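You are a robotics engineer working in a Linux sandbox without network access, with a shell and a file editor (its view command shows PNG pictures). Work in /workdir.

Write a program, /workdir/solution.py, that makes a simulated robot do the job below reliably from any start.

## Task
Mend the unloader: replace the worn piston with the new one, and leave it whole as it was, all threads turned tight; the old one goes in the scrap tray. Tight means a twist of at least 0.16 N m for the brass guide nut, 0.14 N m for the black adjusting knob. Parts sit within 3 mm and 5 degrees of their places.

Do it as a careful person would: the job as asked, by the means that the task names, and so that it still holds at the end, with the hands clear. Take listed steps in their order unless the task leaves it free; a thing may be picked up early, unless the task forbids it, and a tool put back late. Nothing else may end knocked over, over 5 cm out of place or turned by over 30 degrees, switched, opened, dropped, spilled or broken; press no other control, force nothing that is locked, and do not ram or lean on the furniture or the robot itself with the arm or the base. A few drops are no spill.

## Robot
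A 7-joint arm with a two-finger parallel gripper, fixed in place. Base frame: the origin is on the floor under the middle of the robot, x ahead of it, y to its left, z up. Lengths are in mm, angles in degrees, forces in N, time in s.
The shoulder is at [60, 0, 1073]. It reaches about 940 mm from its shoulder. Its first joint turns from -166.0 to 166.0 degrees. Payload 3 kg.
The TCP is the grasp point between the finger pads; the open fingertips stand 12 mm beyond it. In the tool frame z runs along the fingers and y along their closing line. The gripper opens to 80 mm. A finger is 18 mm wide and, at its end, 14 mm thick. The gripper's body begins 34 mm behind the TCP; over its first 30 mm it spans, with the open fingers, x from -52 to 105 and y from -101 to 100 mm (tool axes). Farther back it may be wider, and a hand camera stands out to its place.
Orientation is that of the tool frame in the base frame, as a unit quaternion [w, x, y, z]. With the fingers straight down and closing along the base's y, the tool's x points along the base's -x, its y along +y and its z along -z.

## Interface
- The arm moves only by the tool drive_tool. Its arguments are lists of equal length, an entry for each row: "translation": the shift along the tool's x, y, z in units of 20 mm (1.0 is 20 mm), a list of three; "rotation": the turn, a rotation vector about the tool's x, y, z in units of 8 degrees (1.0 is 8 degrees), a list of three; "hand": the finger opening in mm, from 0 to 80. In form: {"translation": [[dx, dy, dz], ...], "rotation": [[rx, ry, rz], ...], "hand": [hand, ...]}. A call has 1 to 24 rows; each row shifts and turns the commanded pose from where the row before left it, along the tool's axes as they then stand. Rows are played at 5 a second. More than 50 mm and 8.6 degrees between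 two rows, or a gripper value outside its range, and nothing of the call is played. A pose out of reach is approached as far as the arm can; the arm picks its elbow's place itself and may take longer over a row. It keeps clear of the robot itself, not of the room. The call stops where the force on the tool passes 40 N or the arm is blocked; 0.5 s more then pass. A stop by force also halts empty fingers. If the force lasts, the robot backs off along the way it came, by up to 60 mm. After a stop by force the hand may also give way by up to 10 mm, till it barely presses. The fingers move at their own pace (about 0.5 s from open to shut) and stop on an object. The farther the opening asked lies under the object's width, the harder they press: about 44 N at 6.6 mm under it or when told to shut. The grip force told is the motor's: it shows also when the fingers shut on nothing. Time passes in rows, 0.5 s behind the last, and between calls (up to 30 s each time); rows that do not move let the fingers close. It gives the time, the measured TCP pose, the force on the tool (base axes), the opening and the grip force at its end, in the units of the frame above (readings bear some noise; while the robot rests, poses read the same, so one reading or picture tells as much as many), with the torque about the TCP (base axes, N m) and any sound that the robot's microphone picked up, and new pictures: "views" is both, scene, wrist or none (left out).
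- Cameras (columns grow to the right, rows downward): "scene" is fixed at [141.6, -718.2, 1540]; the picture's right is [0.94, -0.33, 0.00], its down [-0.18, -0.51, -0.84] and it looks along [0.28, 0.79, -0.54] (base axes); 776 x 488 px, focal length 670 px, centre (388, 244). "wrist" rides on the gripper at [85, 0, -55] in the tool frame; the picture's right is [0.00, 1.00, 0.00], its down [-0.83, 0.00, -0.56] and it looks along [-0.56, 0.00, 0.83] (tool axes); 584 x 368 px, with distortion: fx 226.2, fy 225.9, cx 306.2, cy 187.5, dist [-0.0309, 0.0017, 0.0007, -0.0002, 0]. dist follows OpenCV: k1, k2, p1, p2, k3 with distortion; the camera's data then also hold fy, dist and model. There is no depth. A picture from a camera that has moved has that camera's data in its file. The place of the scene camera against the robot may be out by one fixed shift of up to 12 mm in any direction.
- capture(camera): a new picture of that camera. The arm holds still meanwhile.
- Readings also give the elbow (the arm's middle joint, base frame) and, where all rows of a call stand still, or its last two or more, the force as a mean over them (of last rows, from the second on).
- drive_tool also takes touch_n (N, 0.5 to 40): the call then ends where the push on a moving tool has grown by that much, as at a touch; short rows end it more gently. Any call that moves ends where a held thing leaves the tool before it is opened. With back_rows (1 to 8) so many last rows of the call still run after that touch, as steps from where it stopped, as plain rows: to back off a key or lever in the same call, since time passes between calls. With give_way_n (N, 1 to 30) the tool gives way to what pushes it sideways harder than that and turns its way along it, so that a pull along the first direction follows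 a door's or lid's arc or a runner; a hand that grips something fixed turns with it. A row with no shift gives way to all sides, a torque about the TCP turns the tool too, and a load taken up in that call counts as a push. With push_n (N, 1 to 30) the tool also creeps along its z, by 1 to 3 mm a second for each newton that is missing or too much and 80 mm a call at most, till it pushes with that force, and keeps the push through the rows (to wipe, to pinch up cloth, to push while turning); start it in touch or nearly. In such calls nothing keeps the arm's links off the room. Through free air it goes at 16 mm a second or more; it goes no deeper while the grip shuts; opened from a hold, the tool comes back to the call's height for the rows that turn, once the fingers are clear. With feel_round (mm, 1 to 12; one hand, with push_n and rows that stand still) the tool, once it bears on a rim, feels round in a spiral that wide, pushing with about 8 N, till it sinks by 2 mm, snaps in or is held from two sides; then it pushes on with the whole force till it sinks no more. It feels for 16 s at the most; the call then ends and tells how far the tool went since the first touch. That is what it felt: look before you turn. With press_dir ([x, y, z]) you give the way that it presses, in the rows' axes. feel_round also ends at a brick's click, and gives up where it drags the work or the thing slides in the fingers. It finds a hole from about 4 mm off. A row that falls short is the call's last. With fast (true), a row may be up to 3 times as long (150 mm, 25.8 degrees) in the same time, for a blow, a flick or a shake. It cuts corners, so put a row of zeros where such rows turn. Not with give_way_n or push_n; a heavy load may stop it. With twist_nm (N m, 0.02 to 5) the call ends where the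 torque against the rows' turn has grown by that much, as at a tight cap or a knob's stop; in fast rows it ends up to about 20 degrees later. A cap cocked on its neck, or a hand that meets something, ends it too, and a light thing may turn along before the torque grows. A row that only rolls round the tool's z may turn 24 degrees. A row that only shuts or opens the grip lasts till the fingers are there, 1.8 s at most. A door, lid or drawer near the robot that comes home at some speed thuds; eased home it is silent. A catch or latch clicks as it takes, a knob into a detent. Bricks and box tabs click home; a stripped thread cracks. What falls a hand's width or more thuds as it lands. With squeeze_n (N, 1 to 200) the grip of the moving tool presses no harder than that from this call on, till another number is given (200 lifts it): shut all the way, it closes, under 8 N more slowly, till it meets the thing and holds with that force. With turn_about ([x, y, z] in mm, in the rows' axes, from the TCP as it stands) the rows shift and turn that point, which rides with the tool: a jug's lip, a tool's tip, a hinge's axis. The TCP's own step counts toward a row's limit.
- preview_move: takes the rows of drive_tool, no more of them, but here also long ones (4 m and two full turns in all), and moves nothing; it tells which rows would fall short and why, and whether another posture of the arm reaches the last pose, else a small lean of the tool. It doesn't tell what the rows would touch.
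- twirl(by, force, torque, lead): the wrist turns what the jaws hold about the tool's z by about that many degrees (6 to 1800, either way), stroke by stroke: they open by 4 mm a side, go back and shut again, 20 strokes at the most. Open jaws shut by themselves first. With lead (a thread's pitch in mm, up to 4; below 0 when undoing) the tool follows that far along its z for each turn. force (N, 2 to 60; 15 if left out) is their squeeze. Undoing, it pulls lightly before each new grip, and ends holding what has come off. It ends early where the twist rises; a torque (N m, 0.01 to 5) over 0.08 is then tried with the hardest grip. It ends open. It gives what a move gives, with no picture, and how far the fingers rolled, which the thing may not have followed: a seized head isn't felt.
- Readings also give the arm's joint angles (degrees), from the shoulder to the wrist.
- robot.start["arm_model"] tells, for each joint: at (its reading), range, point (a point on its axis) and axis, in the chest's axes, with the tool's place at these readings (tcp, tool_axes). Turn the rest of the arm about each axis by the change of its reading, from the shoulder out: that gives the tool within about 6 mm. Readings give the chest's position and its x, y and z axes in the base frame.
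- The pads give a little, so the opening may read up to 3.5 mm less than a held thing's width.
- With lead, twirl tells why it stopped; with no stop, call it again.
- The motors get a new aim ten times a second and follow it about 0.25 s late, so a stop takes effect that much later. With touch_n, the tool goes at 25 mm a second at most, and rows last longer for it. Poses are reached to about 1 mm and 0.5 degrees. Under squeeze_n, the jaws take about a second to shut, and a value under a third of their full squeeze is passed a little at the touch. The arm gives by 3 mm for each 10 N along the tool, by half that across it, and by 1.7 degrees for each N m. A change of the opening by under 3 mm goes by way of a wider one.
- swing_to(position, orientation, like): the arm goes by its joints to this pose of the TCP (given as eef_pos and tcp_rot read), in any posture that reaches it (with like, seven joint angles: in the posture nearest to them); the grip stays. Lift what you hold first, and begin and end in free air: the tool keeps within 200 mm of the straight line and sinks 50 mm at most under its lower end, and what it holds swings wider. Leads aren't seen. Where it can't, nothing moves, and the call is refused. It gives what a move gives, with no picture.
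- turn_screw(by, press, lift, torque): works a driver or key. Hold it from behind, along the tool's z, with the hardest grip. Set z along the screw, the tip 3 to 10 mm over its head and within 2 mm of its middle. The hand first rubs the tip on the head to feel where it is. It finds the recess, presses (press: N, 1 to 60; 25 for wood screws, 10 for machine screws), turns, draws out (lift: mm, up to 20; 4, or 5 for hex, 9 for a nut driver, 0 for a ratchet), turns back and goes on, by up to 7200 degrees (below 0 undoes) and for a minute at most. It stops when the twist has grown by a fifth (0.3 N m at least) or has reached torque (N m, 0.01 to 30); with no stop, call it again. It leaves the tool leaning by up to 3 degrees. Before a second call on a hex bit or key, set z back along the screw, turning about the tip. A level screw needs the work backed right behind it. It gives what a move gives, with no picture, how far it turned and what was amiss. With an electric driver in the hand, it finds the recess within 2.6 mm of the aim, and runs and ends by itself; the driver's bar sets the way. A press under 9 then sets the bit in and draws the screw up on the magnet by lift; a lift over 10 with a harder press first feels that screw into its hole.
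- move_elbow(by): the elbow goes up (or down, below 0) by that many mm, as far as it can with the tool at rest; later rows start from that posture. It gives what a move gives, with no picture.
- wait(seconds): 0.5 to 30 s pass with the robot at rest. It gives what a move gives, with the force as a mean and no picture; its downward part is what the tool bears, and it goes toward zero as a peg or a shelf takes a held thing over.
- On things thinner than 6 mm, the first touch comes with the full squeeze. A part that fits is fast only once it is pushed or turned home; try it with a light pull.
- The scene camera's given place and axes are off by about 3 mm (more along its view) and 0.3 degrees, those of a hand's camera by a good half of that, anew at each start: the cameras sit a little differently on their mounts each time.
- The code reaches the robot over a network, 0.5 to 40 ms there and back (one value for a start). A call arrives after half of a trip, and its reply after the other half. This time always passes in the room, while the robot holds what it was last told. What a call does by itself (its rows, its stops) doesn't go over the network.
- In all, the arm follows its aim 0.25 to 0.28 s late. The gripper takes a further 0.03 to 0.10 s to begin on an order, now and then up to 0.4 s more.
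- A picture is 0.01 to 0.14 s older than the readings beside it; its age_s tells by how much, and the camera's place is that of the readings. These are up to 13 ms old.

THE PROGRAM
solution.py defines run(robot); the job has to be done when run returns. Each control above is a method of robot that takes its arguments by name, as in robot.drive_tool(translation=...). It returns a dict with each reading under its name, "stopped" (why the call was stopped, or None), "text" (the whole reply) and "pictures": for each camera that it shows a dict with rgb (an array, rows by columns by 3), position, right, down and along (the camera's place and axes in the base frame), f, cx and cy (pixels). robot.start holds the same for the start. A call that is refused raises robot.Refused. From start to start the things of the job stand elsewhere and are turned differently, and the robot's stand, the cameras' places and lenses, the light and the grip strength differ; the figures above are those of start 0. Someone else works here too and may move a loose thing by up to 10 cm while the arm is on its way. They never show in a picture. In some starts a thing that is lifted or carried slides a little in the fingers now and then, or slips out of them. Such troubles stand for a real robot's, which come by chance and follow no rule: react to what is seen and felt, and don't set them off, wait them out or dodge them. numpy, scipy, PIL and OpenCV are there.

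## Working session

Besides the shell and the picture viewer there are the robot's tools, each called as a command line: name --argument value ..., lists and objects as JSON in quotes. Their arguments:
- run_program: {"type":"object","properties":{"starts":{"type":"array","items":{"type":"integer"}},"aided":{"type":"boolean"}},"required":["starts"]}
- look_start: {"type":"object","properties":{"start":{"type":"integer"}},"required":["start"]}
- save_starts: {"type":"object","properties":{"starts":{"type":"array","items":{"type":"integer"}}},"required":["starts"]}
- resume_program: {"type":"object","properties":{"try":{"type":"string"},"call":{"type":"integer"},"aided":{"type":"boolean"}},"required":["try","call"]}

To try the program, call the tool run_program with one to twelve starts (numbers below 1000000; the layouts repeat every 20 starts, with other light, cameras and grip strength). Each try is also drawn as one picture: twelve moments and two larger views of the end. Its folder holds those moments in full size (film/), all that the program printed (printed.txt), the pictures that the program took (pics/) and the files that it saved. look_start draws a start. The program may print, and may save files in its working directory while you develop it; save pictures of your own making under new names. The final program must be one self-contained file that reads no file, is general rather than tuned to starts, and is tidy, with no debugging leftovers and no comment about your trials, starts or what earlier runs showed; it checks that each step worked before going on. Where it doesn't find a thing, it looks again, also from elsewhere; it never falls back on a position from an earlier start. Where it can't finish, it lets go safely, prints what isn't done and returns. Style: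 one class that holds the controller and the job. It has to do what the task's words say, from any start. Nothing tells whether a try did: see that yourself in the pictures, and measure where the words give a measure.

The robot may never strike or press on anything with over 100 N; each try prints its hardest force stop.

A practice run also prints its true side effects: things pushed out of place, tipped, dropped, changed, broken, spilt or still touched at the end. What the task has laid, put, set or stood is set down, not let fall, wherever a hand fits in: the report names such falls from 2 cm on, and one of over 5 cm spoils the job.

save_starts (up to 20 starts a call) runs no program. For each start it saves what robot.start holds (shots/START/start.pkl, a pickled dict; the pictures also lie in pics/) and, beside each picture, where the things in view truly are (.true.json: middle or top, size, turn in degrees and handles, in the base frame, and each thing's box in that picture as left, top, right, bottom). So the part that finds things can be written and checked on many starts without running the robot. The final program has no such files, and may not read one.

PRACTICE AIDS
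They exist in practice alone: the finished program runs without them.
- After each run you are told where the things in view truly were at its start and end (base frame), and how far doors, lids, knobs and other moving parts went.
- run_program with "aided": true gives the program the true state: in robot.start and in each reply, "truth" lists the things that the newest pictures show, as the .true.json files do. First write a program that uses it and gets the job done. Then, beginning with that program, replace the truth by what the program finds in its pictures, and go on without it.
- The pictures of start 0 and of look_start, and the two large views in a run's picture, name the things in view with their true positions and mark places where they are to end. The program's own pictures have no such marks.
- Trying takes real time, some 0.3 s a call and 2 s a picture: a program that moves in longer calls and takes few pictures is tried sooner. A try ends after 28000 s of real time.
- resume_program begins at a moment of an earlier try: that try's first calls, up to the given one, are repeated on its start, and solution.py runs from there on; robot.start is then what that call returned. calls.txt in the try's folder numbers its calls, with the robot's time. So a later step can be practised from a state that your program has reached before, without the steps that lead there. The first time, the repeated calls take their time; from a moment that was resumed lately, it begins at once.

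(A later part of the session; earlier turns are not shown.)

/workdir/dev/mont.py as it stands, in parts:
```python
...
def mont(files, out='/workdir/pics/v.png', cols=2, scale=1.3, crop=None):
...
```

```bash
cd /workdir; ls; ls dev src; cat src/a_geom.py
```

```text
dev
pics
runs
shots
solution.py
src
start0
dev:
e1.py
e10.py
e11.py
e12.py
e13.py
e14.py
e2.py
e3.py
e4.py
e5.py
e6.py
e7.py
e8.py
e9.py
lib.py
mont.py
mounts.pk
ortho.py
t1.py
t2.py
t3.py
t4.py
t5.py
t6.py
t7.py
t8.py
t9.py
vt.py

src:
a_geom.py
b_shapes.py
import itertools
from types import SimpleNamespace as Record

import cv2
import numpy as np
from scipy.spatial.transform import Rotation

UP = np.array([0.0, 0.0, 1.0])


# ---------------------------------------------------------------- poses (4 x 4, mm and degrees)

def frame(position=(0, 0, 0), yaw=0.0, lean=0.0, spin=0.0):
    """A pose whose z axis leans from the upright toward the heading `yaw`."""
    pose = np.eye(4)
    pose[:3, :3] = Rotation.from_euler("ZYZ", [yaw, lean, spin], degrees=True).as_matrix()
    pose[:3, 3] = position
    return pose


def nudged(pose, step):
    """The pose shifted by step[:3] and turned about its origin by the rotation vector step[3:]."""
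    pose = pose.copy()
    pose[:3, 3] += step[:3]
    pose[:3, :3] = Rotation.from_rotvec(step[3:], degrees=True).as_matrix() @ pose[:3, :3]
    return pose


def outward(pose, points):
    return np.asarray(points, float) @ pose[:3, :3].T + pose[:3, 3]


def inward(pose, points):
    return (np.asarray(points, float) - pose[:3, 3]) @ pose[:3, :3]


def unit(vectors):
    return vectors / (np.linalg.norm(vectors, axis=-1, keepdims=True) + 1e-12)


def heading(vector):
    return float(np.degrees(np.arctan2(vector[1], vector[0])))


def leaning(pose):
    return float(np.degrees(np.arccos(np.clip(pose[2, 2], -1, 1))))


def wrapped(angle, period=360):
    return (angle + period / 2) % period - period / 2


def lattice(*axes):
    return np.array(list(itertools.product(*axes)), float)


# ---------------------------------------------------------------- shapes, as the edges they show

def polygon(radius, sides=24, x=0.0, y=0.0):
    angles = np.arange(sides) * 2 * np.pi / sides
    return np.c_[x + radius * np.cos(angles), y + radius * np.sin(angles)]


def oblong(x0, x1, y0, y1):
    return np.array([[x0, y0], [x1, y0], [x1, y1], [x0, y1]], float)


def line(corners, face=UP, wall=0, spacing=4):
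    """Edge samples (point, tangent, two face normals) along a line drawn on a face."""
    corners = np.array(corners, float)
    edges = []
    for a, b in zip(corners, corners[1:]):
        count = int(np.ceil(np.linalg.norm(b - a) / spacing))
        along = unit(b - a)
        for share in (np.arange(count) + 0.5) / count:
            edges.append([a + share * (b - a), along, face * np.ones(3), wall * np.cross(along, UP)])
    return Record(edges=np.array(edges), limb=np.zeros(len(edges), bool), hulls=[], corners=corners)


def rim(corners, z, face=UP, wall=1):
    """A level loop. With wall=0 it is a mark on the face; with face=0, a band round the wall."""
    return line([[x, y, z] for x, y in (*corners, corners[0])], face, wall)


def prism(corners, z0, z1):
    """A convex upright prism: its two rims, its limbs, and the half spaces that bound it."""
    sides = np.roll(corners, -1, axis=0) - corners
    normals = unit(np.c_[sides[:, 1], -sides[:, 0], np.zeros(len(sides))])
    hull = np.r_[np.c_[normals, (normals[:, :2] * corners).sum(1)], [[0, 0, 1, z1], [0, 0, -1, -z0]]]
    count = int(np.ceil((z1 - z0) / 4))
    edges = [[[*corner, z0 + (z1 - z0) * (i + 0.5) / count], UP, before, after]
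             for corner, before, after in zip(corners, np.roll(normals, 1, axis=0), normals)
             for i in range(count)]
    limbs = Record(edges=np.array(edges), limb=np.ones(len(edges), bool), hulls=[hull],
                   corners=np.zeros((0, 3)))
    return joined(limbs, rim(corners, z0, -UP), rim(corners, z1))


def joined(*shapes, screens=()):
    """One shape out of several. Screens hide what lies behind them but show no edges."""
    return Record(edges=np.concatenate([shape.edges for shape in shapes]),
                  limb=np.concatenate([shape.limb for shape in shapes]),
                  corners=np.concatenate([shape.corners for shape in shapes]),
                  hulls=[hull for shape in (*shapes, *screens) for hull in shape.hulls])


# ---------------------------------------------------------------- pictures

DIRECTIONS = 12


def make_view(picture, mount=np.eye(4), screens=()):
    """A picture as brightness, yellowness and redness, with its camera and what hides things."""
    camera = np.eye(4)
    camera[:3] = np.column_stack([picture[key] for key in ("right", "down", "along", "position")])
    rgb = cv2.GaussianBlur(np.asarray(picture["rgb"], np.float32), (0, 0), 0.7)
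    rgb /= np.median(rgb[::4, ::4], axis=(0, 1)) + 1
    colour = rgb @ np.array([[1 / 3, 1 / 3, 1 / 3], [0.5, 0.5, -1], [1, -1, 0]], np.float32).T
    lens = (picture["f"], picture.get("fy", picture["f"]), picture["cx"], picture["cy"],
            *picture.get("dist", np.zeros(5)))
    return Record(colour=colour, camera=camera @ mount, lens=lens, screens=list(screens), maps={})


def project(view, points):
    fx, fy, cx, cy, k1, k2, p1, p2, k3 = view.lens
    seen = inward(view.camera, points)
    x, y = np.moveaxis(np.clip(seen[..., :2] / np.maximum(seen[..., 2:], 1), -2, 2), -1, 0)
    r = x * x + y * y
    bulge = 1 + r * (k1 + r * (k2 + r * k3))
    return np.stack([cx - 0.5 + fx * (x * bulge + 2 * p1 * x * y + p2 * (r + 2 * x * x)),
                     cy - 0.5 + fy * (y * bulge + p1 * (r + 2 * y * y) + 2 * p2 * x * y)], -1)


def framed(view, pixels):
    return ((pixels > 2) & (pixels < np.array(view.colour.shape[1::-1]) - 3)).all(-1)


def sample(image, pixels):
    """The image's values at a two-dimensional array of pixels."""
    return cv2.remap(image, pixels.astype(np.float32), None, cv2.INTER_CUBIC,
                     borderMode=cv2.BORDER_REPLICATE)


def hidden(view, points, screens):
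    """Which of the points lie behind one of the (shape, pose) screens."""
    behind = np.zeros(len(points), bool)
    for shape, pose in screens:
        start, eye = inward(pose, points), inward(pose, view.camera[:3, 3])
        for hull in shape.hulls:
            gap = hull[:, 3] - 0.1 - start @ hull[:, :3].T
            rate = (eye - start) @ hull[:, :3].T + 1e-9
            enters = np.where(rate < 0, gap / rate, 0).max(1)
            leaves = np.where(rate > 0, gap / rate, 1).min(1)
            behind |= enters < leaves
    return behind


def outline(view, shape, pose, screens=()):
    """Indices of the shape's edge samples that the view shows, their pixels and normals."""
    points, tangents, first, second = np.moveaxis(shape.edges, 1, 0)
    sight = inward(pose, view.camera[:3, 3]) - points
    a, b = (first * sight).sum(1) > 0, (second * sight).sum(1) > 0
    shown = np.flatnonzero(np.where(shape.limb, a ^ b, a | b))
    placed = outward(pose, points[shown])
    pixels = project(view, placed)
    along = unit(project(view, outward(pose, points[shown] + 0.1 * tangents[shown])) - pixels)
    free = framed(view, pixels) & ~hidden(view, placed, [(shape, pose), *view.screens, *screens])
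    return shown[free], pixels[free], along[free, ::-1] * [1, -1]


def nearest_edges(view, pixels, normals, reach):
    """How far along each normal the likeliest edge of the picture lies, and how clear it is."""
    steps = np.arange(-2 * reach - 1, 2 * reach + 1.01, 0.5)
    line = pixels[:, None] + steps[:, None] * normals[:, None]
    aside = (normals[:, ::-1] * [1, -1])[:, None]
    left, middle, right = (sample(view.colour, line + side * aside) for side in (-1, 0, 1))
    profile = (left + 2 * middle + right) / 4
    slope = np.linalg.norm(profile[:, 2:] - profile[:, :-2], axis=2)
    skew = np.linalg.norm(right - left, axis=2)[:, 2:-2] / 2
    before, here, after = slope[:, :-2], slope[:, 1:-1], slope[:, 2:]
    strength = np.maximum(here - skew, 0) * ((here >= before) & (here > after))
    clarity = strength ** 2 / (strength ** 2 + 0.03 ** 2)
    shift = steps[2:-2] + 0.25 * (after - before) / np.maximum(2 * here - before - after, 1e-6)
    merit = clarity * strength ** 0.3 * np.exp(-0.5 * (steps[2:-2] / reach) ** 2)
    best = np.arange(len(pixels)), merit.argmax(1)
    return np.clip(shift[best], steps[0], steps[-1]), clarity[best]


def align(arrange, spread, reaches=(4, 3, 2, 1.5, 1, 1)):
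    """Finds the parameters at which the edges of arrange(parameters) meet those of the pictures.

    arrange gives a list of (view, shape, pose, screens); spread is each parameter's likely size.
    Also gives the share of the outline that the pictures bear out.
    """
    spread = np.asarray(spread, float)
    values, match = np.zeros(len(spread)), 0.0
    for reach in reaches:
        varied = [arrange(values + step) for step in 0.01 * np.eye(len(values))]
        found = []
        for i, (view, shape, pose, screens) in enumerate(arrange(values)):
            shown, pixels, normals = outline(view, shape, pose, screens)
            if len(shown) >= 8:
                moved = [project(case[i][0], outward(case[i][2], case[i][1].edges[shown, 0])) for case in varied]
                slopes = ((np.array(moved) - pixels) * normals).sum(2).T / 0.01
                found.append((slopes, *nearest_edges(view, pixels, normals, reach)))
        if not found:
            return values, 0.0
        slopes, shifts, clarity = (np.concatenate(column) for column in zip(*found))
        step = np.zeros(len(values))
        for width in (1.5 * reach, reach, 0.6 * reach):
            weights = clarity / (1 + ((shifts - slopes @ step) / width) ** 2) ** 2
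            normal = (slopes.T * weights) @ slopes + np.diag(4 / spread ** 2)
            step = np.linalg.solve(normal, (slopes.T * weights) @ shifts - 4 * values / spread ** 2)
        values = values + step
        match = float(np.mean(clarity * np.exp(-0.5 * (shifts - slopes @ step) ** 2)))
    return values, match


def edge_maps(view, slack):
    """For each direction of an edge's normal: how plainly such an edge passes near each pixel."""
    if slack not in view.maps:
        gx, gy = (cv2.Sobel(view.colour, -1, *order) / 8 for order in ((1, 0), (0, 1)))
        angles = np.arange(DIRECTIONS, dtype=np.float32) * np.float32(np.pi / DIRECTIONS)
        slopes = np.array([np.linalg.norm(gx * np.cos(a) + gy * np.sin(a), axis=2) for a in angles])
        ridges = np.maximum(slopes - np.roll(slopes, DIRECTIONS // 2, axis=0), 0) ** 2
        ridges /= cv2.dilate(slopes.max(0), np.ones((3, 3))) ** 2 + 0.03 ** 2
        disc = cv2.getStructuringElement(cv2.MORPH_ELLIPSE, (2 * slack + 1,) * 2)
        maps = np.array([cv2.blur(cv2.dilate(ridge, disc), (3, 3)) for ridge in ridges])
        view.maps[slack] = maps - 0.7 * maps.mean(0)
    return view.maps[slack]


def tinted(view, tint):
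    """Mask of the pixels whose brightness, yellowness and redness lie within the tint's bounds."""
    if tint not in view.maps:
        shade = view.colour.copy()
        shade[..., 1:] /= shade[..., :1] + 0.05
        low, high = np.transpose(tint)
        view.maps[tint] = ((shade > low) & (shade < high)).all(2)
    return view.maps[tint]


def scan(view, shape, pose, shifts, slack, screens=()):
    """How well the view's edges and colours support the shape at each of the shifts from the pose."""
    shown, _, normals = outline(view, shape, pose, screens)
    if len(shown) < 15:
        return np.zeros(len(shifts))
    some = slice(None, None, len(shown) // 100 + 1)
    points = shape.edges[shown[some], 0]
    inner = (points - shape.middle) * [0.8, 0.8, 0.95] + shape.middle
    angles = np.arctan2(normals[some, 1], normals[some, 0])
    bins = np.round(angles * DIRECTIONS / np.pi).astype(int) % DIRECTIONS
    pixels = project(view, outward(pose, [points, inner])[:, None] + shifts[:, None])
    inside = framed(view, pixels)
    x, y = np.moveaxis(np.round(pixels * inside[..., None]).astype(int), -1, 0)
    values = [edge_maps(view, slack)[bins, y[0], x[0]], tinted(view, shape.tint)[y[1], x[1]]]
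    edges, tint = (values * inside).mean(2)
    return edges * np.minimum(1, tint / 0.4)


def ranked(views, shape, poses, shifts, slack, screens=(), earlier=()):
    """(support, pose) for each pose at its best shift, best first. What earlier views show is discounted."""
    found = []
    for pose in poses:
        support = np.mean([scan(view, shape, pose, shifts, slack, screens) for view in views], 0)
        for view in earlier:
            support -= np.maximum(scan(view, shape, pose, shifts, slack, screens), 0)
        found.append((support.max(), nudged(pose, [*shifts[support.argmax()], 0, 0, 0])))
    return sorted(found, key=lambda entry: -entry[0])


def around(radius, step):
    steps = np.arange(-radius, radius + step / 2, step)
    return lattice(steps, steps, [0])


def refine(views, shape, pose, spread, screens=(), axes=np.eye(3)):
    """The pose fitted to the views, and its match.

    spread tells how far it may shift along and turn about each of the axes, and spin about its own.
    """
    free = np.flatnonzero(spread)
    middle = frame(shape.middle)

    def posed(values):
        step = np.zeros(7)
        step[free] = values
        moved = nudged(pose @ middle, np.r_[axes @ step[:3], axes @ step[3:6]])
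        return moved @ frame(-shape.middle, step[6])

    values, match = align(lambda values: [(view, shape, posed(values), screens) for view in views],
                          np.take(spread, free))
    return posed(values), match
```

```bash
cd /workdir; cat src/b_shapes.py
```

```text
# ---------------------------------------------------------------- the things (z from each one's foot)

def thing(shape, tint, **facts):
    low, high = shape.corners.min(0), shape.corners.max(0)
    return Record(**vars(shape), middle=(low + high) / 2, tint=tint, **facts)


def ring(radius, hole, z0, z1):
    return joined(prism(polygon(radius), z0, z1), rim(polygon(hole, 16), z1, wall=0),
                  rim(polygon(hole, 16), z0, -UP, wall=0))


def knob_shape():
    lobes = polygon(1, 32) * (25.9 + 1.5 * np.cos(np.arange(32) * np.pi / 2))[:, None]
    head = prism(lobes, 52, 76.3)
    head.hulls = prism(polygon(26.9, 8), 52, 76.3).hulls
    head.edges = head.edges[head.edges[:, 0, 2] > 52]
    head.limb = np.ones(len(head.edges), bool)
    bands = [rim(polygon(24), z, face=0) for z in (7.5, 12.6)]
    return joined(prism(polygon(23.7), 0, 54), head, *bands, rim(polygon(19.5), 0, -UP, wall=0))


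def valve_shape():
    bolts = [rim(polygon(6, 12, x, y), 11.9) for x, y in lattice((-41.1, 41.1), (-51, 51))]
    body = [prism(oblong(-30, 30, -28, 28), 8, 30), prism(oblong(-22, 22, -24, 24), 8, 55),
            prism(oblong(-14, 14, -50, 50), 20, 48), prism(polygon(19), 50, 71)]
    return joined(rim(oblong(-51.6, 51.6, -61.8, 61.8), 7.6), *bolts,
                  rim(oblong(-50.9, -36.4, -38.3, 38.3), 7.6, wall=0), screens=body)


def finger_shape():
    lines = ([[-9, 17.5, -23.8], [-9, 8.05, -5.95], [9, 8.05, -5.95]],
             [[9, 9.4, -5], [9, 9.4, 9.5], [9, 14.4, 9.5], [9, 14.4, -5]],
             [[9, 16.6, -7.1], [9, 27, -23]])
    return joined(*[line(corners, np.array([1, 0, -1]), spacing=1.5) for corners in lines])


ANY = (-9, 9)
WHITE = ((1.1, 9), (-0.25, 0.05), (-0.2, 0.02))
PISTON = joined(prism(polygon(12.1), 0.6, 20.7), prism(polygon(6, 16), 20.7, 90.5))
FINGER = finger_shape()
FINGER_BULK = joined(prism(oblong(-10, 10, 0, 16), -9, 10.5), prism(oblong(-11, 11, 8, 24), -18, -6),
                     prism(oblong(-12, 12, 12, 28), -45, -14))
VALVE = thing(valve_shape(), (ANY, (-0.6, -0.1), (-9, -0.08)))
BORE = joined(rim(polygon(18.9), 72.9), rim(polygon(12.4), 72.9, wall=0))
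TRAY = thing(prism(oblong(-68.5, 68.5, -58.3, 58.3), 0, 30), (ANY, ANY, (0.5, 9)))
HOLDER = thing(joined(prism(oblong(-26, 26, -26, 26), 0, 18), rim(polygon(13.3), 18, wall=0)), WHITE)
PARTS = {
    "knob": thing(knob_shape(), ((0, 0.8), (-0.4, -0.03), (-0.2, 0.1))),
    "collar": thing(ring(12.6, 6.8, 0.6, 10.5), WHITE),
    "spring": thing(ring(11, 8, 2, 26.7), (ANY, (-9, -0.5), ANY)),
    "nut": thing(joined(prism(polygon(17.4, 6), 9, 22.6), prism(polygon(11.8), 0.3, 9.5),
                        rim(polygon(6.5, 16), 22.6, wall=0), rim(polygon(6.5, 16), 0.3, -UP, wall=0)), (ANY, (0.14, 9), (0.03, 0.4))),
    "worn": thing(PISTON, ((0, 1.3), (-0.08, 0.35), (0.06, 0.5))),
    "new": thing(PISTON, ((0.9, 9), (-0.25, 0.1), (-0.3, 0.1))),
}


def spot_valve(view, heights):
    """(support, pose) of the plate with the knob over it, tried at each blue patch and bench height."""
    density = cv2.GaussianBlur(tinted(view, VALVE.tint).astype(np.float32), (0, 0), 14)
    rows, columns = np.nonzero((density == cv2.dilate(density, np.ones((31, 31)))) & (density > 0.08))
    fx, fy, cx, cy = view.lens[:4]
    eye = view.camera[:3, 3]
    knob, seat = PARTS["knob"], frame(62 * UP)
    found = []
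    for i in np.argsort(-density[rows, columns])[:16]:
        ray = view.camera[:3, :3] @ [(columns[i] - cx) / fx, (rows[i] - cy) / fy, 1]
        poses = [frame(eye + ray * (z - eye[2]) / min(ray[2], -0.1), yaw)
                 for z in heights for yaw in range(-45, 46, 15)]
        for _, pose in ranked([view], VALVE, poses, around(54, 6), 2)[:2]:
            pose, _ = refine([view], VALVE, pose, [30, 30, 30, 0, 0, 10, 0], [(knob, pose @ seat)])
            below = scan(view, VALVE, pose, around(0, 1), 1, [(knob, pose @ seat)])[0]
            above = ranked([view], knob, [pose @ seat], around(3, 3), 1)[0][0]
            found.append((below * min(1, 0.3 + above / 0.25), pose))
    return max(found, key=lambda entry: entry[0], default=(0, None))
```

```bash
cd /workdir; cat dev/lib.py; cat dev/e13.py
```

```text
import numpy as np, cv2, pickle
from scipy.spatial.transform import Rotation as Rot
np.set_printoptions(suppress=True, precision=2, linewidth=160)

def down(yaw=0.0, tilt=0.0):
    return (Rot.from_euler('z', yaw, degrees=True) * Rot.from_euler('y', 180 + tilt, degrees=True)).as_matrix()
NAMES={'new piston':'new','worn piston':'old','black adjusting knob':'knob','blue spring':'spring','white thrust collar':'collar','brass guide nut':'nut','scrap':'scrap'}
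class X:
    def __init__(s, robot):
        s.r = robot; s.last = robot.start; s.T = {}; s.seen={}
        s.note(robot.start); s.hand = 0 if s.last['finger_force']>3 else min(80,s.last['gripper_width'])
    def truth(s,o):
        for th in o.get('truth') or []:
            if th['name'] in NAMES: s.T[NAMES[th['name']]] = th
    def note(s, o, tag=None):
        s.last = o; s.truth(o)
        if tag is not None: s.show(tag)
        return o
    def news(s):
        out=''
        for n,th in s.T.items():
            l=f"{n}{th.get('centre',th.get('top'))} y{th.get('yaw')} t{th.get('tilt')} {th.get('foot_top_z')}".replace('.0','').replace(', ',',')
            if s.seen.get(n)!=l: out+=' '+l
            s.seen[n]=l
        return out
    def show(s, tag):
        o = s.last
        extra = [l for l in o['text'].split('\n') if l.split(':')[0] not in ('time_s','eef_pos','tcp_rot','force','mean force','torque','gripper_width','finger_force','joint angles','elbow','chest position','chest axes','pictures','truth','stops so far',"joints allow a turn about the tool's z of")]
        e=' | '.join(extra).replace("the force on the tool changed by as much as was asked","TOUCH").replace("; the commanded pose now lies on the row's line, as far along as the tool got",'')
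        l=np.degrees(s.R[:2,2])
        print(f"[{tag}] t={o['time_s']:.0f} p={o['eef_pos']} y={s.yaw:.1f} l={l[0]:.1f},{l[1]:.1f} F={o.get('mean force',o['force'])} T={o['torque']} w={o['gripper_width']} g={o['finger_force']:.0f}".replace(', ',','), e, s.news())
    @property
    def p(s): return np.array(s.last['eef_pos'], float)
    @property
    def F(s): return np.array(s.last.get('mean force',s.last['force']), float)
    @property
    def R(s):
        w, x, y, z = s.last['tcp_rot']; return Rot.from_quat([x, y, z, w]).as_matrix()
    @property
    def yaw(s):
        R = s.R; a=np.degrees(np.arctan2(-R[0,1], R[1,1])); return (a+100)%360-100
    @property
    def tilt(s):
        M=Rot.from_euler('z',-s.yaw,degrees=True).as_matrix()@s.R; return np.degrees(np.arctan2(-M[0,2],-M[2,2]))
    def play(s, P, Rs, tag, rest=0, **kw):
        tr=[(Rs[i].T@(P[i+1]-P[i])/20).tolist() for i in range(len(P)-1)]+[[0,0,0]]*rest
        ro=[(Rot.from_matrix(Rs[i].T@Rs[i+1]).as_rotvec(degrees=True)/8).tolist() for i in range(len(P)-1)]+[[0,0,0]]*rest
        for i in range(0, len(tr), 24):
            o = s.r.drive_tool(translation=tr[i:i+24], rotation=ro[i:i+24], hand=[s.hand] * len(tr[i:i+24]), **kw)
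            s.note(o)
            if o['stopped']: break
        if tag: s.show(tag)
        return o
    def move(s, p=None, yaw=None, tilt=0, hand=None, step=40.0, tag='move', rot=7.5, **kw):
        p0, R0, y0, t0 = s.p, s.R, s.yaw, s.tilt
        p = p0 if p is None else np.array(p, float); yaw = y0 if yaw is None else yaw
        if hand is not None: s.hand = hand
        n = int(max(1, np.ceil(np.linalg.norm(p - p0) / step), np.ceil(np.hypot(yaw-y0,tilt-t0) / rot)))
        u=np.arange(n+1)/n
        return s.play([p0+(p-p0)*a for a in u], [R0]+[down(y0+(yaw-y0)*a,t0+(tilt-t0)*a) for a in u[1:]], tag, **kw)
    def rel(s, d=(0,0,0), roll=0, n=None, step=10, tag='rel', rest=0, **kw):
        d=np.array(d,float); n=n or int(max(1,np.ceil(np.linalg.norm(d)/step),np.ceil(abs(roll)/8)))
        R=down(s.yaw, round(s.tilt/5)*5)
        tr=[];ro=[]
        for i in range(n):
            Ri=R@Rot.from_euler('z',-roll*i/n,degrees=True).as_matrix()
            tr.append(np.round(Ri.T@d/n/20,6).tolist()); ro.append([0,0,-roll/n/8])
        tr+=[[0,0,0]]*rest; ro+=[[0,0,0]]*rest
        for i in range(0, len(tr), 24):
            o = s.r.drive_tool(translation=tr[i:i+24], rotation=ro[i:i+24], hand=[s.hand] * len(tr[i:i+24]), **kw)
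            s.note(o)
            if o['stopped']: break
        if tag: s.show(tag)
        return o
    def grip(s, hand, n=3, tag='grip', **kw):
        s.hand = hand
        return s.note(s.r.drive_tool(translation=[[0,0,0]]*n, rotation=[[0,0,0]]*n, hand=[hand]*n, **kw), tag)
    def snap(s, name, cam='wrist'):
        o = s.r.capture(camera=cam); s.truth(o)
        d = dict(o['pictures'][cam]); d['truth'] = o.get('truth'); d['p'] = s.p; d['R'] = s.R; d['w']=s.last['gripper_width']
        pickle.dump(d, open(name + '.pkl', 'wb'))
        n=s.news()
        if n: print('  snap', name, n)
        return o
    def go(s, p, yaw=None, tilt=0, tol=0.4, tag='go', **kw):
        p=np.array(p,float); yaw = s.yaw if yaw is None else yaw
        o=s.move(p, yaw, tilt, tag=None, **kw)
        for i in range(6):
            if o['stopped'] or np.linalg.norm((s.p-p)*[1,1,.5])<tol: break
            if i==0: o=s.move(s.p+(p-s.p)*.8, yaw, tilt, tag=None)
            else: o=s.rel((p-s.p)*.5, tag=None)
        if tag: s.show(tag+str(i))
        return o
_f=open('log.txt','w')
import builtins
def print(*a): builtins.print(*a,file=_f); _f.flush()
class Lost(Exception): pass
class J(X):
    held=None; ref=None; calls=0
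    def note(s,o,tag=None):
        s.last=o; s.truth(o); s.calls+=1
        if s.held and s.held in s.T:
            th=s.T[s.held]; d=s.R.T@(np.array(th['centre'])-s.p)
            if s.ref is None: s.ref=(d,th['tilt'])
            elif np.abs(d-s.ref[0]).max()>1.6 or abs(th['tilt']-s.ref[1])>1:
                print('!!SLIDE',s.held,s.ref,'->',d,th['tilt']); s.ref=(d,th['tilt']); s.show('slide')
        if tag is not None or 'sound' in o['text'] or (o['stopped'] and 'as was asked' not in o['stopped']): s.show(tag)
        if s.held and (o['gripper_width']<5 or 'left the tool' in o['text']):
            s.held=None
            s.note(s.r.wait(seconds=2),'LOST'); s.snap('lost_w'); s.snap('lost_s','scene')
            s.go([s.p[0],s.p[1],930],tol=5,hand=80); s.go([s.k[0]-90,s.k[1]-80,960],0,tol=5); s.snap('lost_w2'); s.snap('lost_s2','scene')
            raise Lost
        return o
    def hold(s,n,f):
        s.grip(0,n=2,squeeze_n=f,tag='hold '+n); s.held=n; s.ref=None
    def free(s,w):
        s.held=None; s.grip(w,n=1,tag='free')
    def undo(s,n,z,y0,op,rise):
        k=s.k
        for i in range(6):
            if i: s.grip(op,n=1,tag=None); s.rel(roll=-180,n=8,tag=None)
            s.go([k[0],k[1],z+rise*i],y0,tag=None,tol=.7); s.grip(0,n=1,squeeze_n=35,tag=None); a=s.p
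            if i<5: s.rel([0,0,.75],roll=180,n=9,tag=None); print('axis',(a+s.p)[:2]/2-k, s.last['gripper_width'],s.p[2])
        s.rel([0,0,1.5],roll=160,n=8,tag=None)
        s.rel([0,0,1],roll=25,n=10,twist_nm=.25)
        z=s.p[2]; s.rel([0,0,6],n=4,touch_n=10)
        if s.p[2]<z+2: s.rel([0,0,6],n=4,touch_n=10)
        s.held=n; s.ref=None
    def park(s,n,d,zt,op):
        p=s.k+d; s.snap(n+'_up')
        s.go([p[0],p[1],s.p[2]],0,tol=9,tag=None); s.go([p[0],p[1],zt+12],0,tol=9,tag=None); s.snap(n+'_low')
        s.rel([0,0,-20],step=1.5,touch_n=4,tag='set'); s.free(op); s.rel([0,0,50],step=30,tag=None); s.snap(n+'_parked'); s.rel([0,0,890-s.p[2]],step=40,tag=None)
    def fetch(s,n,zt,op,f,sym=None):
        c=s.T[n]['centre']
        s.go([c[0],c[1],900],0,tol=9,tag=None,hand=op); s.snap(n+'_far')
        for i in range(3):
            c=s.T[n]['centre']; y=0 if sym is None else (s.T[n]['yaw']-sym[0]+sym[1]/2)%sym[1]-sym[1]/2
            s.go([c[0],c[1],s.p[2]],y,tol=9,tag=None);s.go([c[0],c[1],zt+50],y,tol=9,tag=None); s.snap(n+'_near%d'%i)
            if np.linalg.norm(np.subtract(c,s.T[n]['centre']))<2: break
        s.go([c[0],c[1],zt],y,tag=None,tol=.6); s.snap(n+'_at'); s.hold(n,f)
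        s.rel([0,0,30],step=10,tag=None); s.snap(n+'_lift')
    def fit(s,n,zs,ze,yaw):
        k=s.k
        s.rel([0,0,zs+15-s.p[2]],step=30,tag=None); s.go([k[0],k[1],zs+15],yaw,tol=9,tag=None); s.snap(n+'_over'); s.go([k[0],k[1],zs+4],yaw,tag='over',tol=.5); s.snap(n+'_over2')
        o=s.rel([0,0,-12],step=1.5,touch_n=4)
        if not o['stopped']: s.rel([0,0,ze-3-s.p[2]],step=3,touch_n=4)
        s.snap(n+'_in')
        if abs(s.p[2]-ze)>8: print('NOT IN'); raise Lost
    def screw(s,z,y0,op,sink):
        k=s.k; s.held=None
        s.rel(roll=-180,n=12,push_n=5,twist_nm=.2)
        for i in range(5):
            s.grip(op,n=1,tag=None); s.rel(roll=180,n=8,tag=None)
            s.go([k[0],k[1],z-sink*i],y0,tag=None,tol=.7); s.grip(0,n=1,squeeze_n=35,tag=None)
            if i<4: s.rel([0,0,-.6],roll=-180,n=9,tag=None)
        s.rel([0,0,-.5],roll=-150,n=8)
        s.rel(roll=-22,n=6,twist_nm=.4)
        s.rel(roll=-16,n=24,twist_nm=.45); s.grip(0,n=2,tag='tight')
        s.free(op); s.rel([0,0,890-s.p[2]],step=20,tag=None)
    def job(s):
        k=s.k=np.array(s.T['knob']['centre'][:2])
        s.go([k[0]-90,k[1]-40,1000],0,tol=9,tag=None); s.snap('survey')
        for y in (157.5,67.5,-22.5):
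            s.go([k[0],k[1],900],y,tol=9,tag=None); s.snap('cal%d'%y)
        s.go([k[0],k[1],850],tol=9,tag=None,step=20)
        s.undo('knob',850,-22.5,66,.75); s.rel([0,0,75],step=5,touch_n=10); s.park('knob',[-125,-10],788.5,80)
        s.go([k[0],k[1],885],0,tol=9,tag=None,hand=45); s.snap('stack4'); s.go([k[0],k[1],853],0,tol=.6,tag=None); s.hold('collar',25); s.rel([0,0,28],step=5,touch_n=8); s.park('collar',[-120,-160],736,45)
        s.go([k[0],k[1],885],0,tol=9,tag=None); s.snap('stack3'); s.go([k[0],k[1],828],0,tol=.6,tag=None); s.hold('spring',25); s.rel([0,0,55],step=5,touch_n=8); s.park('spring',[-120,-225],739,45)
        s.go([k[0],k[1],885],0,tol=9,tag=None); s.snap('stack2'); s.go([k[0],k[1],828],-30,tol=9,tag=None); s.rel([0,0,-12],step=1.5,touch_n=4,tag='palm'); zp=s.p[2]
        s.undo('nut',zp+1,-30,44,0); s.rel([0,0,68],step=5,touch_n=10); s.park('nut',[-120,-290],750,50)
        s.go([k[0],k[1],885],0,tol=9,tag=None); s.snap('stack1')
        s.go([k[0],k[1],836],0,tol=.6,tag=None); s.hold('old',40); s.rel([0,0,45],step=5,touch_n=8); s.snap('old_up')
        t=s.T['scrap']['top']; s.go([t[0],t[1],s.p[2]],0,tol=9,tag=None); s.snap('tray')
        t=s.T['scrap']['top']; s.park('old',np.array(t[:2])-k,800,40)
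        s.go([k[0],k[1],885],0,tol=9,tag=None); s.snap('stack0')
        s.fetch('new',800,40,40); s.fit('new',867,836,0); s.free(40); s.rel([0,0,50],step=20,tag=None); s.snap('back1')
        s.fetch('nut',751,50,40,(120,60)); s.fit('nut',883,822,150); s.screw(zp+1.3,150,44,0); s.snap('back2')
        s.fetch('spring',739,45,25); s.fit('spring',871,828,0); s.free(45); s.rel([0,0,58],step=20,tag=None); s.snap('back3')
        s.fetch('collar',736,45,25); s.fit('collar',867,852,0); s.free(45); s.rel([0,0,35],step=20,tag=None); s.snap('back4')
        s.fetch('knob',788.5,80,35,(22.5,45)); s.fit('knob',921,855,157.5); s.screw(854,157.5,66,.75); s.snap('back5')
def run(robot):
    try: J(robot).job(); builtins.print('done')
    except Lost: builtins.print('lost')
```

```bash
cd /workdir; cat dev/vt.py; cat dev/t7.py; cat dev/ortho.py; cat dev/e14.py; cat dev/mont.py
```

```text
import sys; sys.path.insert(0,'/workdir/dev')
from ortho import L,T,tile
import glob,os,pickle
for f in ('a_geom','b_shapes'): exec(compile(open(f'/workdir/src/{f}.py').read(),f'/workdir/src/{f}.py','exec'))
np.set_printoptions(suppress=True,precision=2,linewidth=180)
RUNS=sorted(os.path.basename(d) for d in glob.glob('/workdir/runs/01[56]_*'))
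FS=joined(prism(oblong(-10,10,0,16),-9,9.5),prism(oblong(-11,11,8,24),-18,-6),prism(oblong(-12,12,12,28),-45,-14))
GM={}
def given(r):
    if r not in GM:
        ms=[]
        for n in ('survey','cal157','cal67','cal-22','stack0','stack1','stack2','stack3','new_at','knob_parked','nut_parked'):
            c=L(r,n); t=np.eye(4); t[:3,:3]=c['R']; t[:3,3]=c['p']; cam=np.eye(4); cam[:3]=np.column_stack([c[k] for k in ("right","down","along","position")]); ms.append(np.linalg.inv(cam)@t)
        GM[r]=np.median(ms,0)
    return GM[r]
EYE=np.eye(4); EYE[:3]=np.column_stack([[0,1,0],[-.8269,0,-.5623],[-.5623,0,.8269],[85,0,-55]])
MOUNT=pickle.load(open('/workdir/dev/mounts.pk','rb'))
def V(r,n,cal=False):
    c=L(r,n); v=make_view(c); v.tool=np.eye(4); v.tool[:3,:3]=c['R']; v.tool[:3,3]=c['p']; v.camera=v.tool@EYE; v.c=c; v.name=r+' '+n
    v.fingers=[v.tool@frame(yaw=a)@frame([0,c['w']/2,0]) for a in (0,180)]
    v.fingers=[v.tool@np.diag([1,s,1,1])@frame([0,c['w']/2,0]) for s in (1,-1)]
    v.screens=[(FS,f) for f in v.fingers]
    if cal: v.camera=v.camera@nudged(np.eye(4),MOUNT[r])
    return v
def has(r,n): return os.path.exists(f'/workdir/runs/{r}/{n}.pkl')
def draw(v,items,size=520,h=None):
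    px=[outline(v,*it)[1:] for it in items]; n=np.concatenate([p[1] for p in px]); px=np.concatenate([p[0] for p in px])
    if not len(px): return np.zeros((size,size,3),np.uint8)
    c=(px.min(0)+px.max(0))/2; h=h or (px.max(0)-px.min(0)).max()/2+8; s=size/2/h
    M=np.array([[s,0,size/2-s*c[0]],[0,s,size/2-s*c[1]]])
    im=cv2.warpAffine(v.c['rgb'][:,:,::-1],M,(size,size),flags=cv2.INTER_CUBIC); im=(255*(im/255.)**.6).astype(np.uint8)
    sh,cl=nearest_edges(v,px,n,1)
    for p,g in zip(px@M[:,:2].T+M[:,2],cl*np.exp(-.5*sh**2)): cv2.circle(im,tuple(np.round(p*4).astype(int)),6,(0,int(255*g),int(255*(1-g))),-1,cv2.LINE_AA,2)
    cv2.putText(im,v.name,(4,14),0,.45,(0,255,255),1)
    return im
from vt import *
K=PARTS['knob']; E=[]
for r in RUNS:
    vs=[V(r,n) for n in ('survey','cal157','cal67','cal-22')]; k=T(vs[0].c,'knob')['centre']
    m0,p0=spot_valve(vs[0],[680,720,760])
    def arr(x):
        pose=nudged(p0,[*x[:3],0,0,x[3]]); kp=pose@frame([0,0,62],x[4]); m=nudged(np.eye(4),x[5:]); out=[]
        for v in vs:
            w=Record(**vars(v)); w.camera=v.camera@m; u=Record(**vars(w)); u.screens=[]
            out+=[(w,VALVE,pose,[(K,kp)]),(w,K,kp,[])]+[(u,FINGER,f,[]) for f in v.fingers]
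        return out
    x,m=align(arr,[10,10,10,5,10,3,3,3,.3,.3,.3],(6,5,4,3,2,2,1.5,1,1)); pose=arr(x)[0][2]
    # error of the mount, as apparent shift of points near the TCP
    G=EYE; A=G@nudged(np.eye(4),x[5:])@np.linalg.inv(G@nudged(np.eye(4),MOUNT[r]))
    e=np.r_[pose[:3,3]-[k[0],k[1],722],heading(pose[:,0]),x[4],outward(A,[0,0,10])-[0,0,10],outward(A,[0,0,70])-[0,0,70]]; E.append(e)
    print(r,round(m0,2),(p0[:3,3]-[k[0],k[1],722]).round(1),e,round(m,2))
print(np.mean(E,0),np.std(E,0))
import pickle, numpy as np, cv2, glob
def proj(c,P):
    d=np.asarray(P,float)-c['position']; z=d@c['along']; x=d@c['right']/z; y=d@c['down']/z
    k1,k2,p1,p2,k3=c.get('dist',[0]*5); r=x*x+y*y; s=1+k1*r+k2*r*r
    return np.stack([c['f']*(x*s+2*p1*x*y+p2*(r+2*x*x))+c['cx'], c.get('fy',c['f'])*(y*s+p1*(r+2*y*y)+2*p2*x*y)+c['cy']],-1)
def ortho(c,o,ex,ey,h,s,grid=10):
    u=np.arange(-h*s,h*s+1)/s; X,Y=np.meshgrid(u,u)
    P=np.array(o,float)+X[...,None]*np.array(ex)+Y[...,None]*np.array(ey)
    q=proj(c,P).astype(np.float32)
    im=cv2.remap(c['rgb'][:,:,::-1],q[...,0]-.5,q[...,1]-.5,cv2.INTER_CUBIC)
    im=(255*(im/255.)**.6).astype(np.uint8)
    for g in range(-h//grid*grid,h+1,grid):
        for g2 in range(-h//grid*grid,h+1,grid):
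            cv2.circle(im,(int((g+h)*s),int((g2+h)*s)),2 if g==0 or g2==0 else 1,(0,255,0),-1)
    return im
def L(run,n): return pickle.load(open(glob.glob(f'/workdir/runs/{run}/{n}.pkl')[0],'rb'))
def T(c,name): return [t for t in c['truth'] if name in t['name']][0]
def tile(ims,cols,out='/workdir/pics/v.png'):
    h=max(i.shape[0] for i in ims); w=max(i.shape[1] for i in ims)
    M=np.zeros((h*((len(ims)+cols-1)//cols),w*cols,3),np.uint8)
    for k,i in enumerate(ims): M[k//cols*h:k//cols*h+i.shape[0],k%cols*w:k%cols*w+i.shape[1]]=i
    cv2.imwrite(out,M)
def run(robot):
    s=X(robot); k=np.array(s.T['knob']['centre'][:2]); f=open('log.txt','w')
    p0=s.p.copy(); d=np.array([k[0]-120,k[1]-150,930])-p0
    s.rel(d,step=40,tag=None); cmd=p0+d
    def seq(ds,tag='',**kw):
        nonlocal cmd
        E=[]
        for d in ds:
            s.rel(d,tag=None,**kw); cmd=cmd+d; E.append(s.p-cmd)
        print(tag,ds[0],kw,file=f)
        for a in np.transpose(E): print('   ',' '.join('%5.1f'%v for v in a),'  sd %.2f'%a.std(),file=f)
    N=14
    seq([[0,0,-3]]*N,n=1); seq([[0,0,3]]*N,n=1); seq([[0,0,-3]]*N,n=2); seq([[0,0,3]]*N,n=1,touch_n=4); seq([[0,0,-3]]*N,n=1,touch_n=4)
    seq([[0,0,0]]*6,n=1); seq([[0,0,2.7]]*N,n=1,rest=3); seq([[3,0,0]]*N,n=1); seq([[0,3,0]]*N,n=1)
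    seq([[.1,0,0]]*24,n=1); seq([[0,0,.1]]*24,n=1); seq([[0,0,10],[0,0,-10]]*7,n=1); seq([[0,0,10],[0,0,-10]]*7,n=5);  seq([[0,0,10],[0,0,-10]]*7,n=5,touch_n=4)
    seq([[0,0,-3]]*N,n=2,give_way_n=2)
    f.close()
import sys, pickle, numpy as np, cv2, glob, os
def mont(files, out='/workdir/pics/v.png', cols=2, scale=1.3, crop=None):
    ims=[]
    for f in files:
        im = pickle.load(open(f,'rb'))['rgb'][:,:,::-1].copy() if f.endswith('pkl') else cv2.imread(f)
        if crop: im=im[crop[1]:crop[3],crop[0]:crop[2]]
        sc=scale if crop else scale*584/im.shape[1]
        im=cv2.resize(im,None,fx=sc,fy=sc,interpolation=cv2.INTER_CUBIC)
        cv2.putText(im,os.path.basename(f)[:-4],(5,18),0,0.6,(0,255,0),1); ims.append(im)
    h=max(i.shape[0] for i in ims); w=max(i.shape[1] for i in ims)
    M=np.zeros((h*((len(ims)+cols-1)//cols),w*cols,3),np.uint8)
    for k,i in enumerate(ims): M[k//cols*h:k//cols*h+i.shape[0],k%cols*w:k%cols*w+i.shape[1]]=i
    cv2.imwrite(out,M)
if __name__=='__main__':
    d=glob.glob('/workdir/runs/%03d_*'%int(sys.argv[1]))[0]
    kw=eval('dict(%s)'%sys.argv[3]) if len(sys.argv)>3 else {}
    mont([f'{d}/{n}.pkl' for n in sys.argv[2].split(',')],**kw)
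```

View /workdir/start0/pics/000_scene.png

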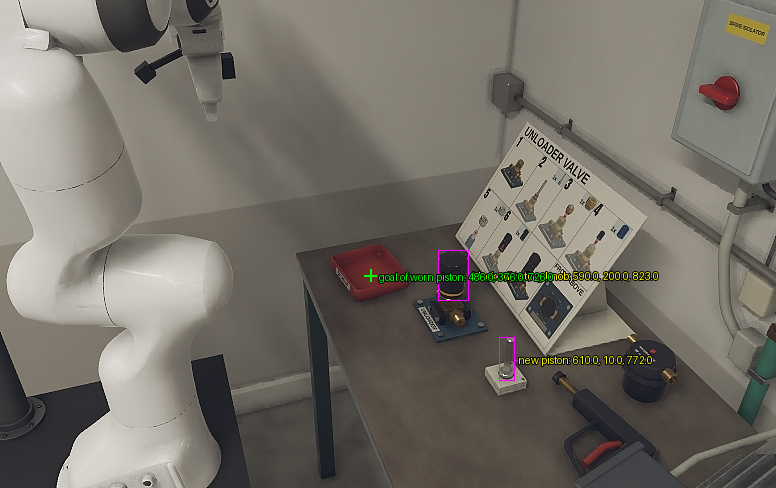

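```bash
cd /workdir; cat dev/t8.py; echo ------; cat dev/t9.py; python -c "
import sys; sys.path.insert(0,'dev')
from mont import mont
d='runs/016_start3/'
mont([d+n+'.pkl' for n in ('survey','tray','new_far','nut_far','nut_near0','nut_at')],cols=2,scale=1.3)
"; ls runs
```

```text
from vt import *
K=PARTS['knob']
for r in ('015_start0','015_start8','016_start9','016_start7','016_start16','016_start5'):
    k=T(L(r,'survey'),'knob')['centre']; p0=frame([k[0],k[1],722]); kp=p0@frame([0,0,62])
    lg=open(glob.glob(f'../runs/{r}/log.txt')[0] if glob.glob(f'../runs/{r}/log.txt') else f'../runs/{r}/printed.txt').read()
    print(r,'mech',np.mean([[float(a) for a in l[l.index('[')+1:l.index(']')].split()] for l in lg.split('\n') if l.startswith('axis')],0))
    for n in ('survey','cal157','cal67','cal-22','back5'):
        if not has(r,n): continue
        v=V(r,n,True); p,m=refine([v],VALVE,p0,[9,9,0,0,0,5,0],[(K,kp)]); q,m2=refine([v],K,kp,[9,9,0,0,0,5,0])
        print('  ',n,v.c['age_s'],(p-p0)[:2,3],round(heading(p[:,0]),2),(q-p0)[:2,3],round(heading(q[:,0]),2),'tool',v.tool[:3,3]-v.c['p'])
------
from vt import *
from scipy.optimize import least_squares
for r in RUNS[:10]:
    Ts=[];Cs=[]
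    for f in glob.glob(f'../runs/{r}/*.pkl'):
        c=pickle.load(open(f,'rb'))
        if 'dist' not in c: continue
        t=np.eye(4); t[:3,:3]=c['R']; t[:3,3]=c['p']; cam=np.eye(4); cam[:3]=np.column_stack([c[k] for k in ("right","down","along","position")]); Ts.append(t); Cs.append(cam)
    Ts=np.array(Ts);Cs=np.array(Cs); M0=np.linalg.inv(Ts[0])@Cs[0]
    def res(x):
        P=Ts@nudged(M0,x[:6]); R=Rotation.from_rotvec(x[9:],degrees=True).as_matrix()@P[:,:3,:3]
        return np.c_[P[:,:3,3]+x[6:9]-Cs[:,:3,3],Rotation.from_matrix(R@Cs[:,:3,:3].transpose(0,2,1)).as_rotvec(degrees=True)].ravel()
    x=least_squares(res,np.zeros(12),loss='soft_l1',f_scale=.2).x
    x=least_squares(lambda x:np.r_[res(x),x[8],x[11]],np.zeros(12),loss='soft_l1',f_scale=.2).x
    print(r,'mount',nudged(M0,x[:6])[:3,3],'world',x[6:],'res',res(x).reshape(-1,6).std(0))
003_start15
004_start15
005_start15
006_start15
007_start15
008_start15
009_start15
010_start15
011_start15
012_start15
013_start15
014_start15
015_start0
015_start1
015_start6
015_start8
016_start10
016_start11
016_start12
016_start13
016_start14
016_start16
016_start2
016_start3
016_start4
016_start5
016_start7
016_start9
017_start15
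018_start15
018_start6
```

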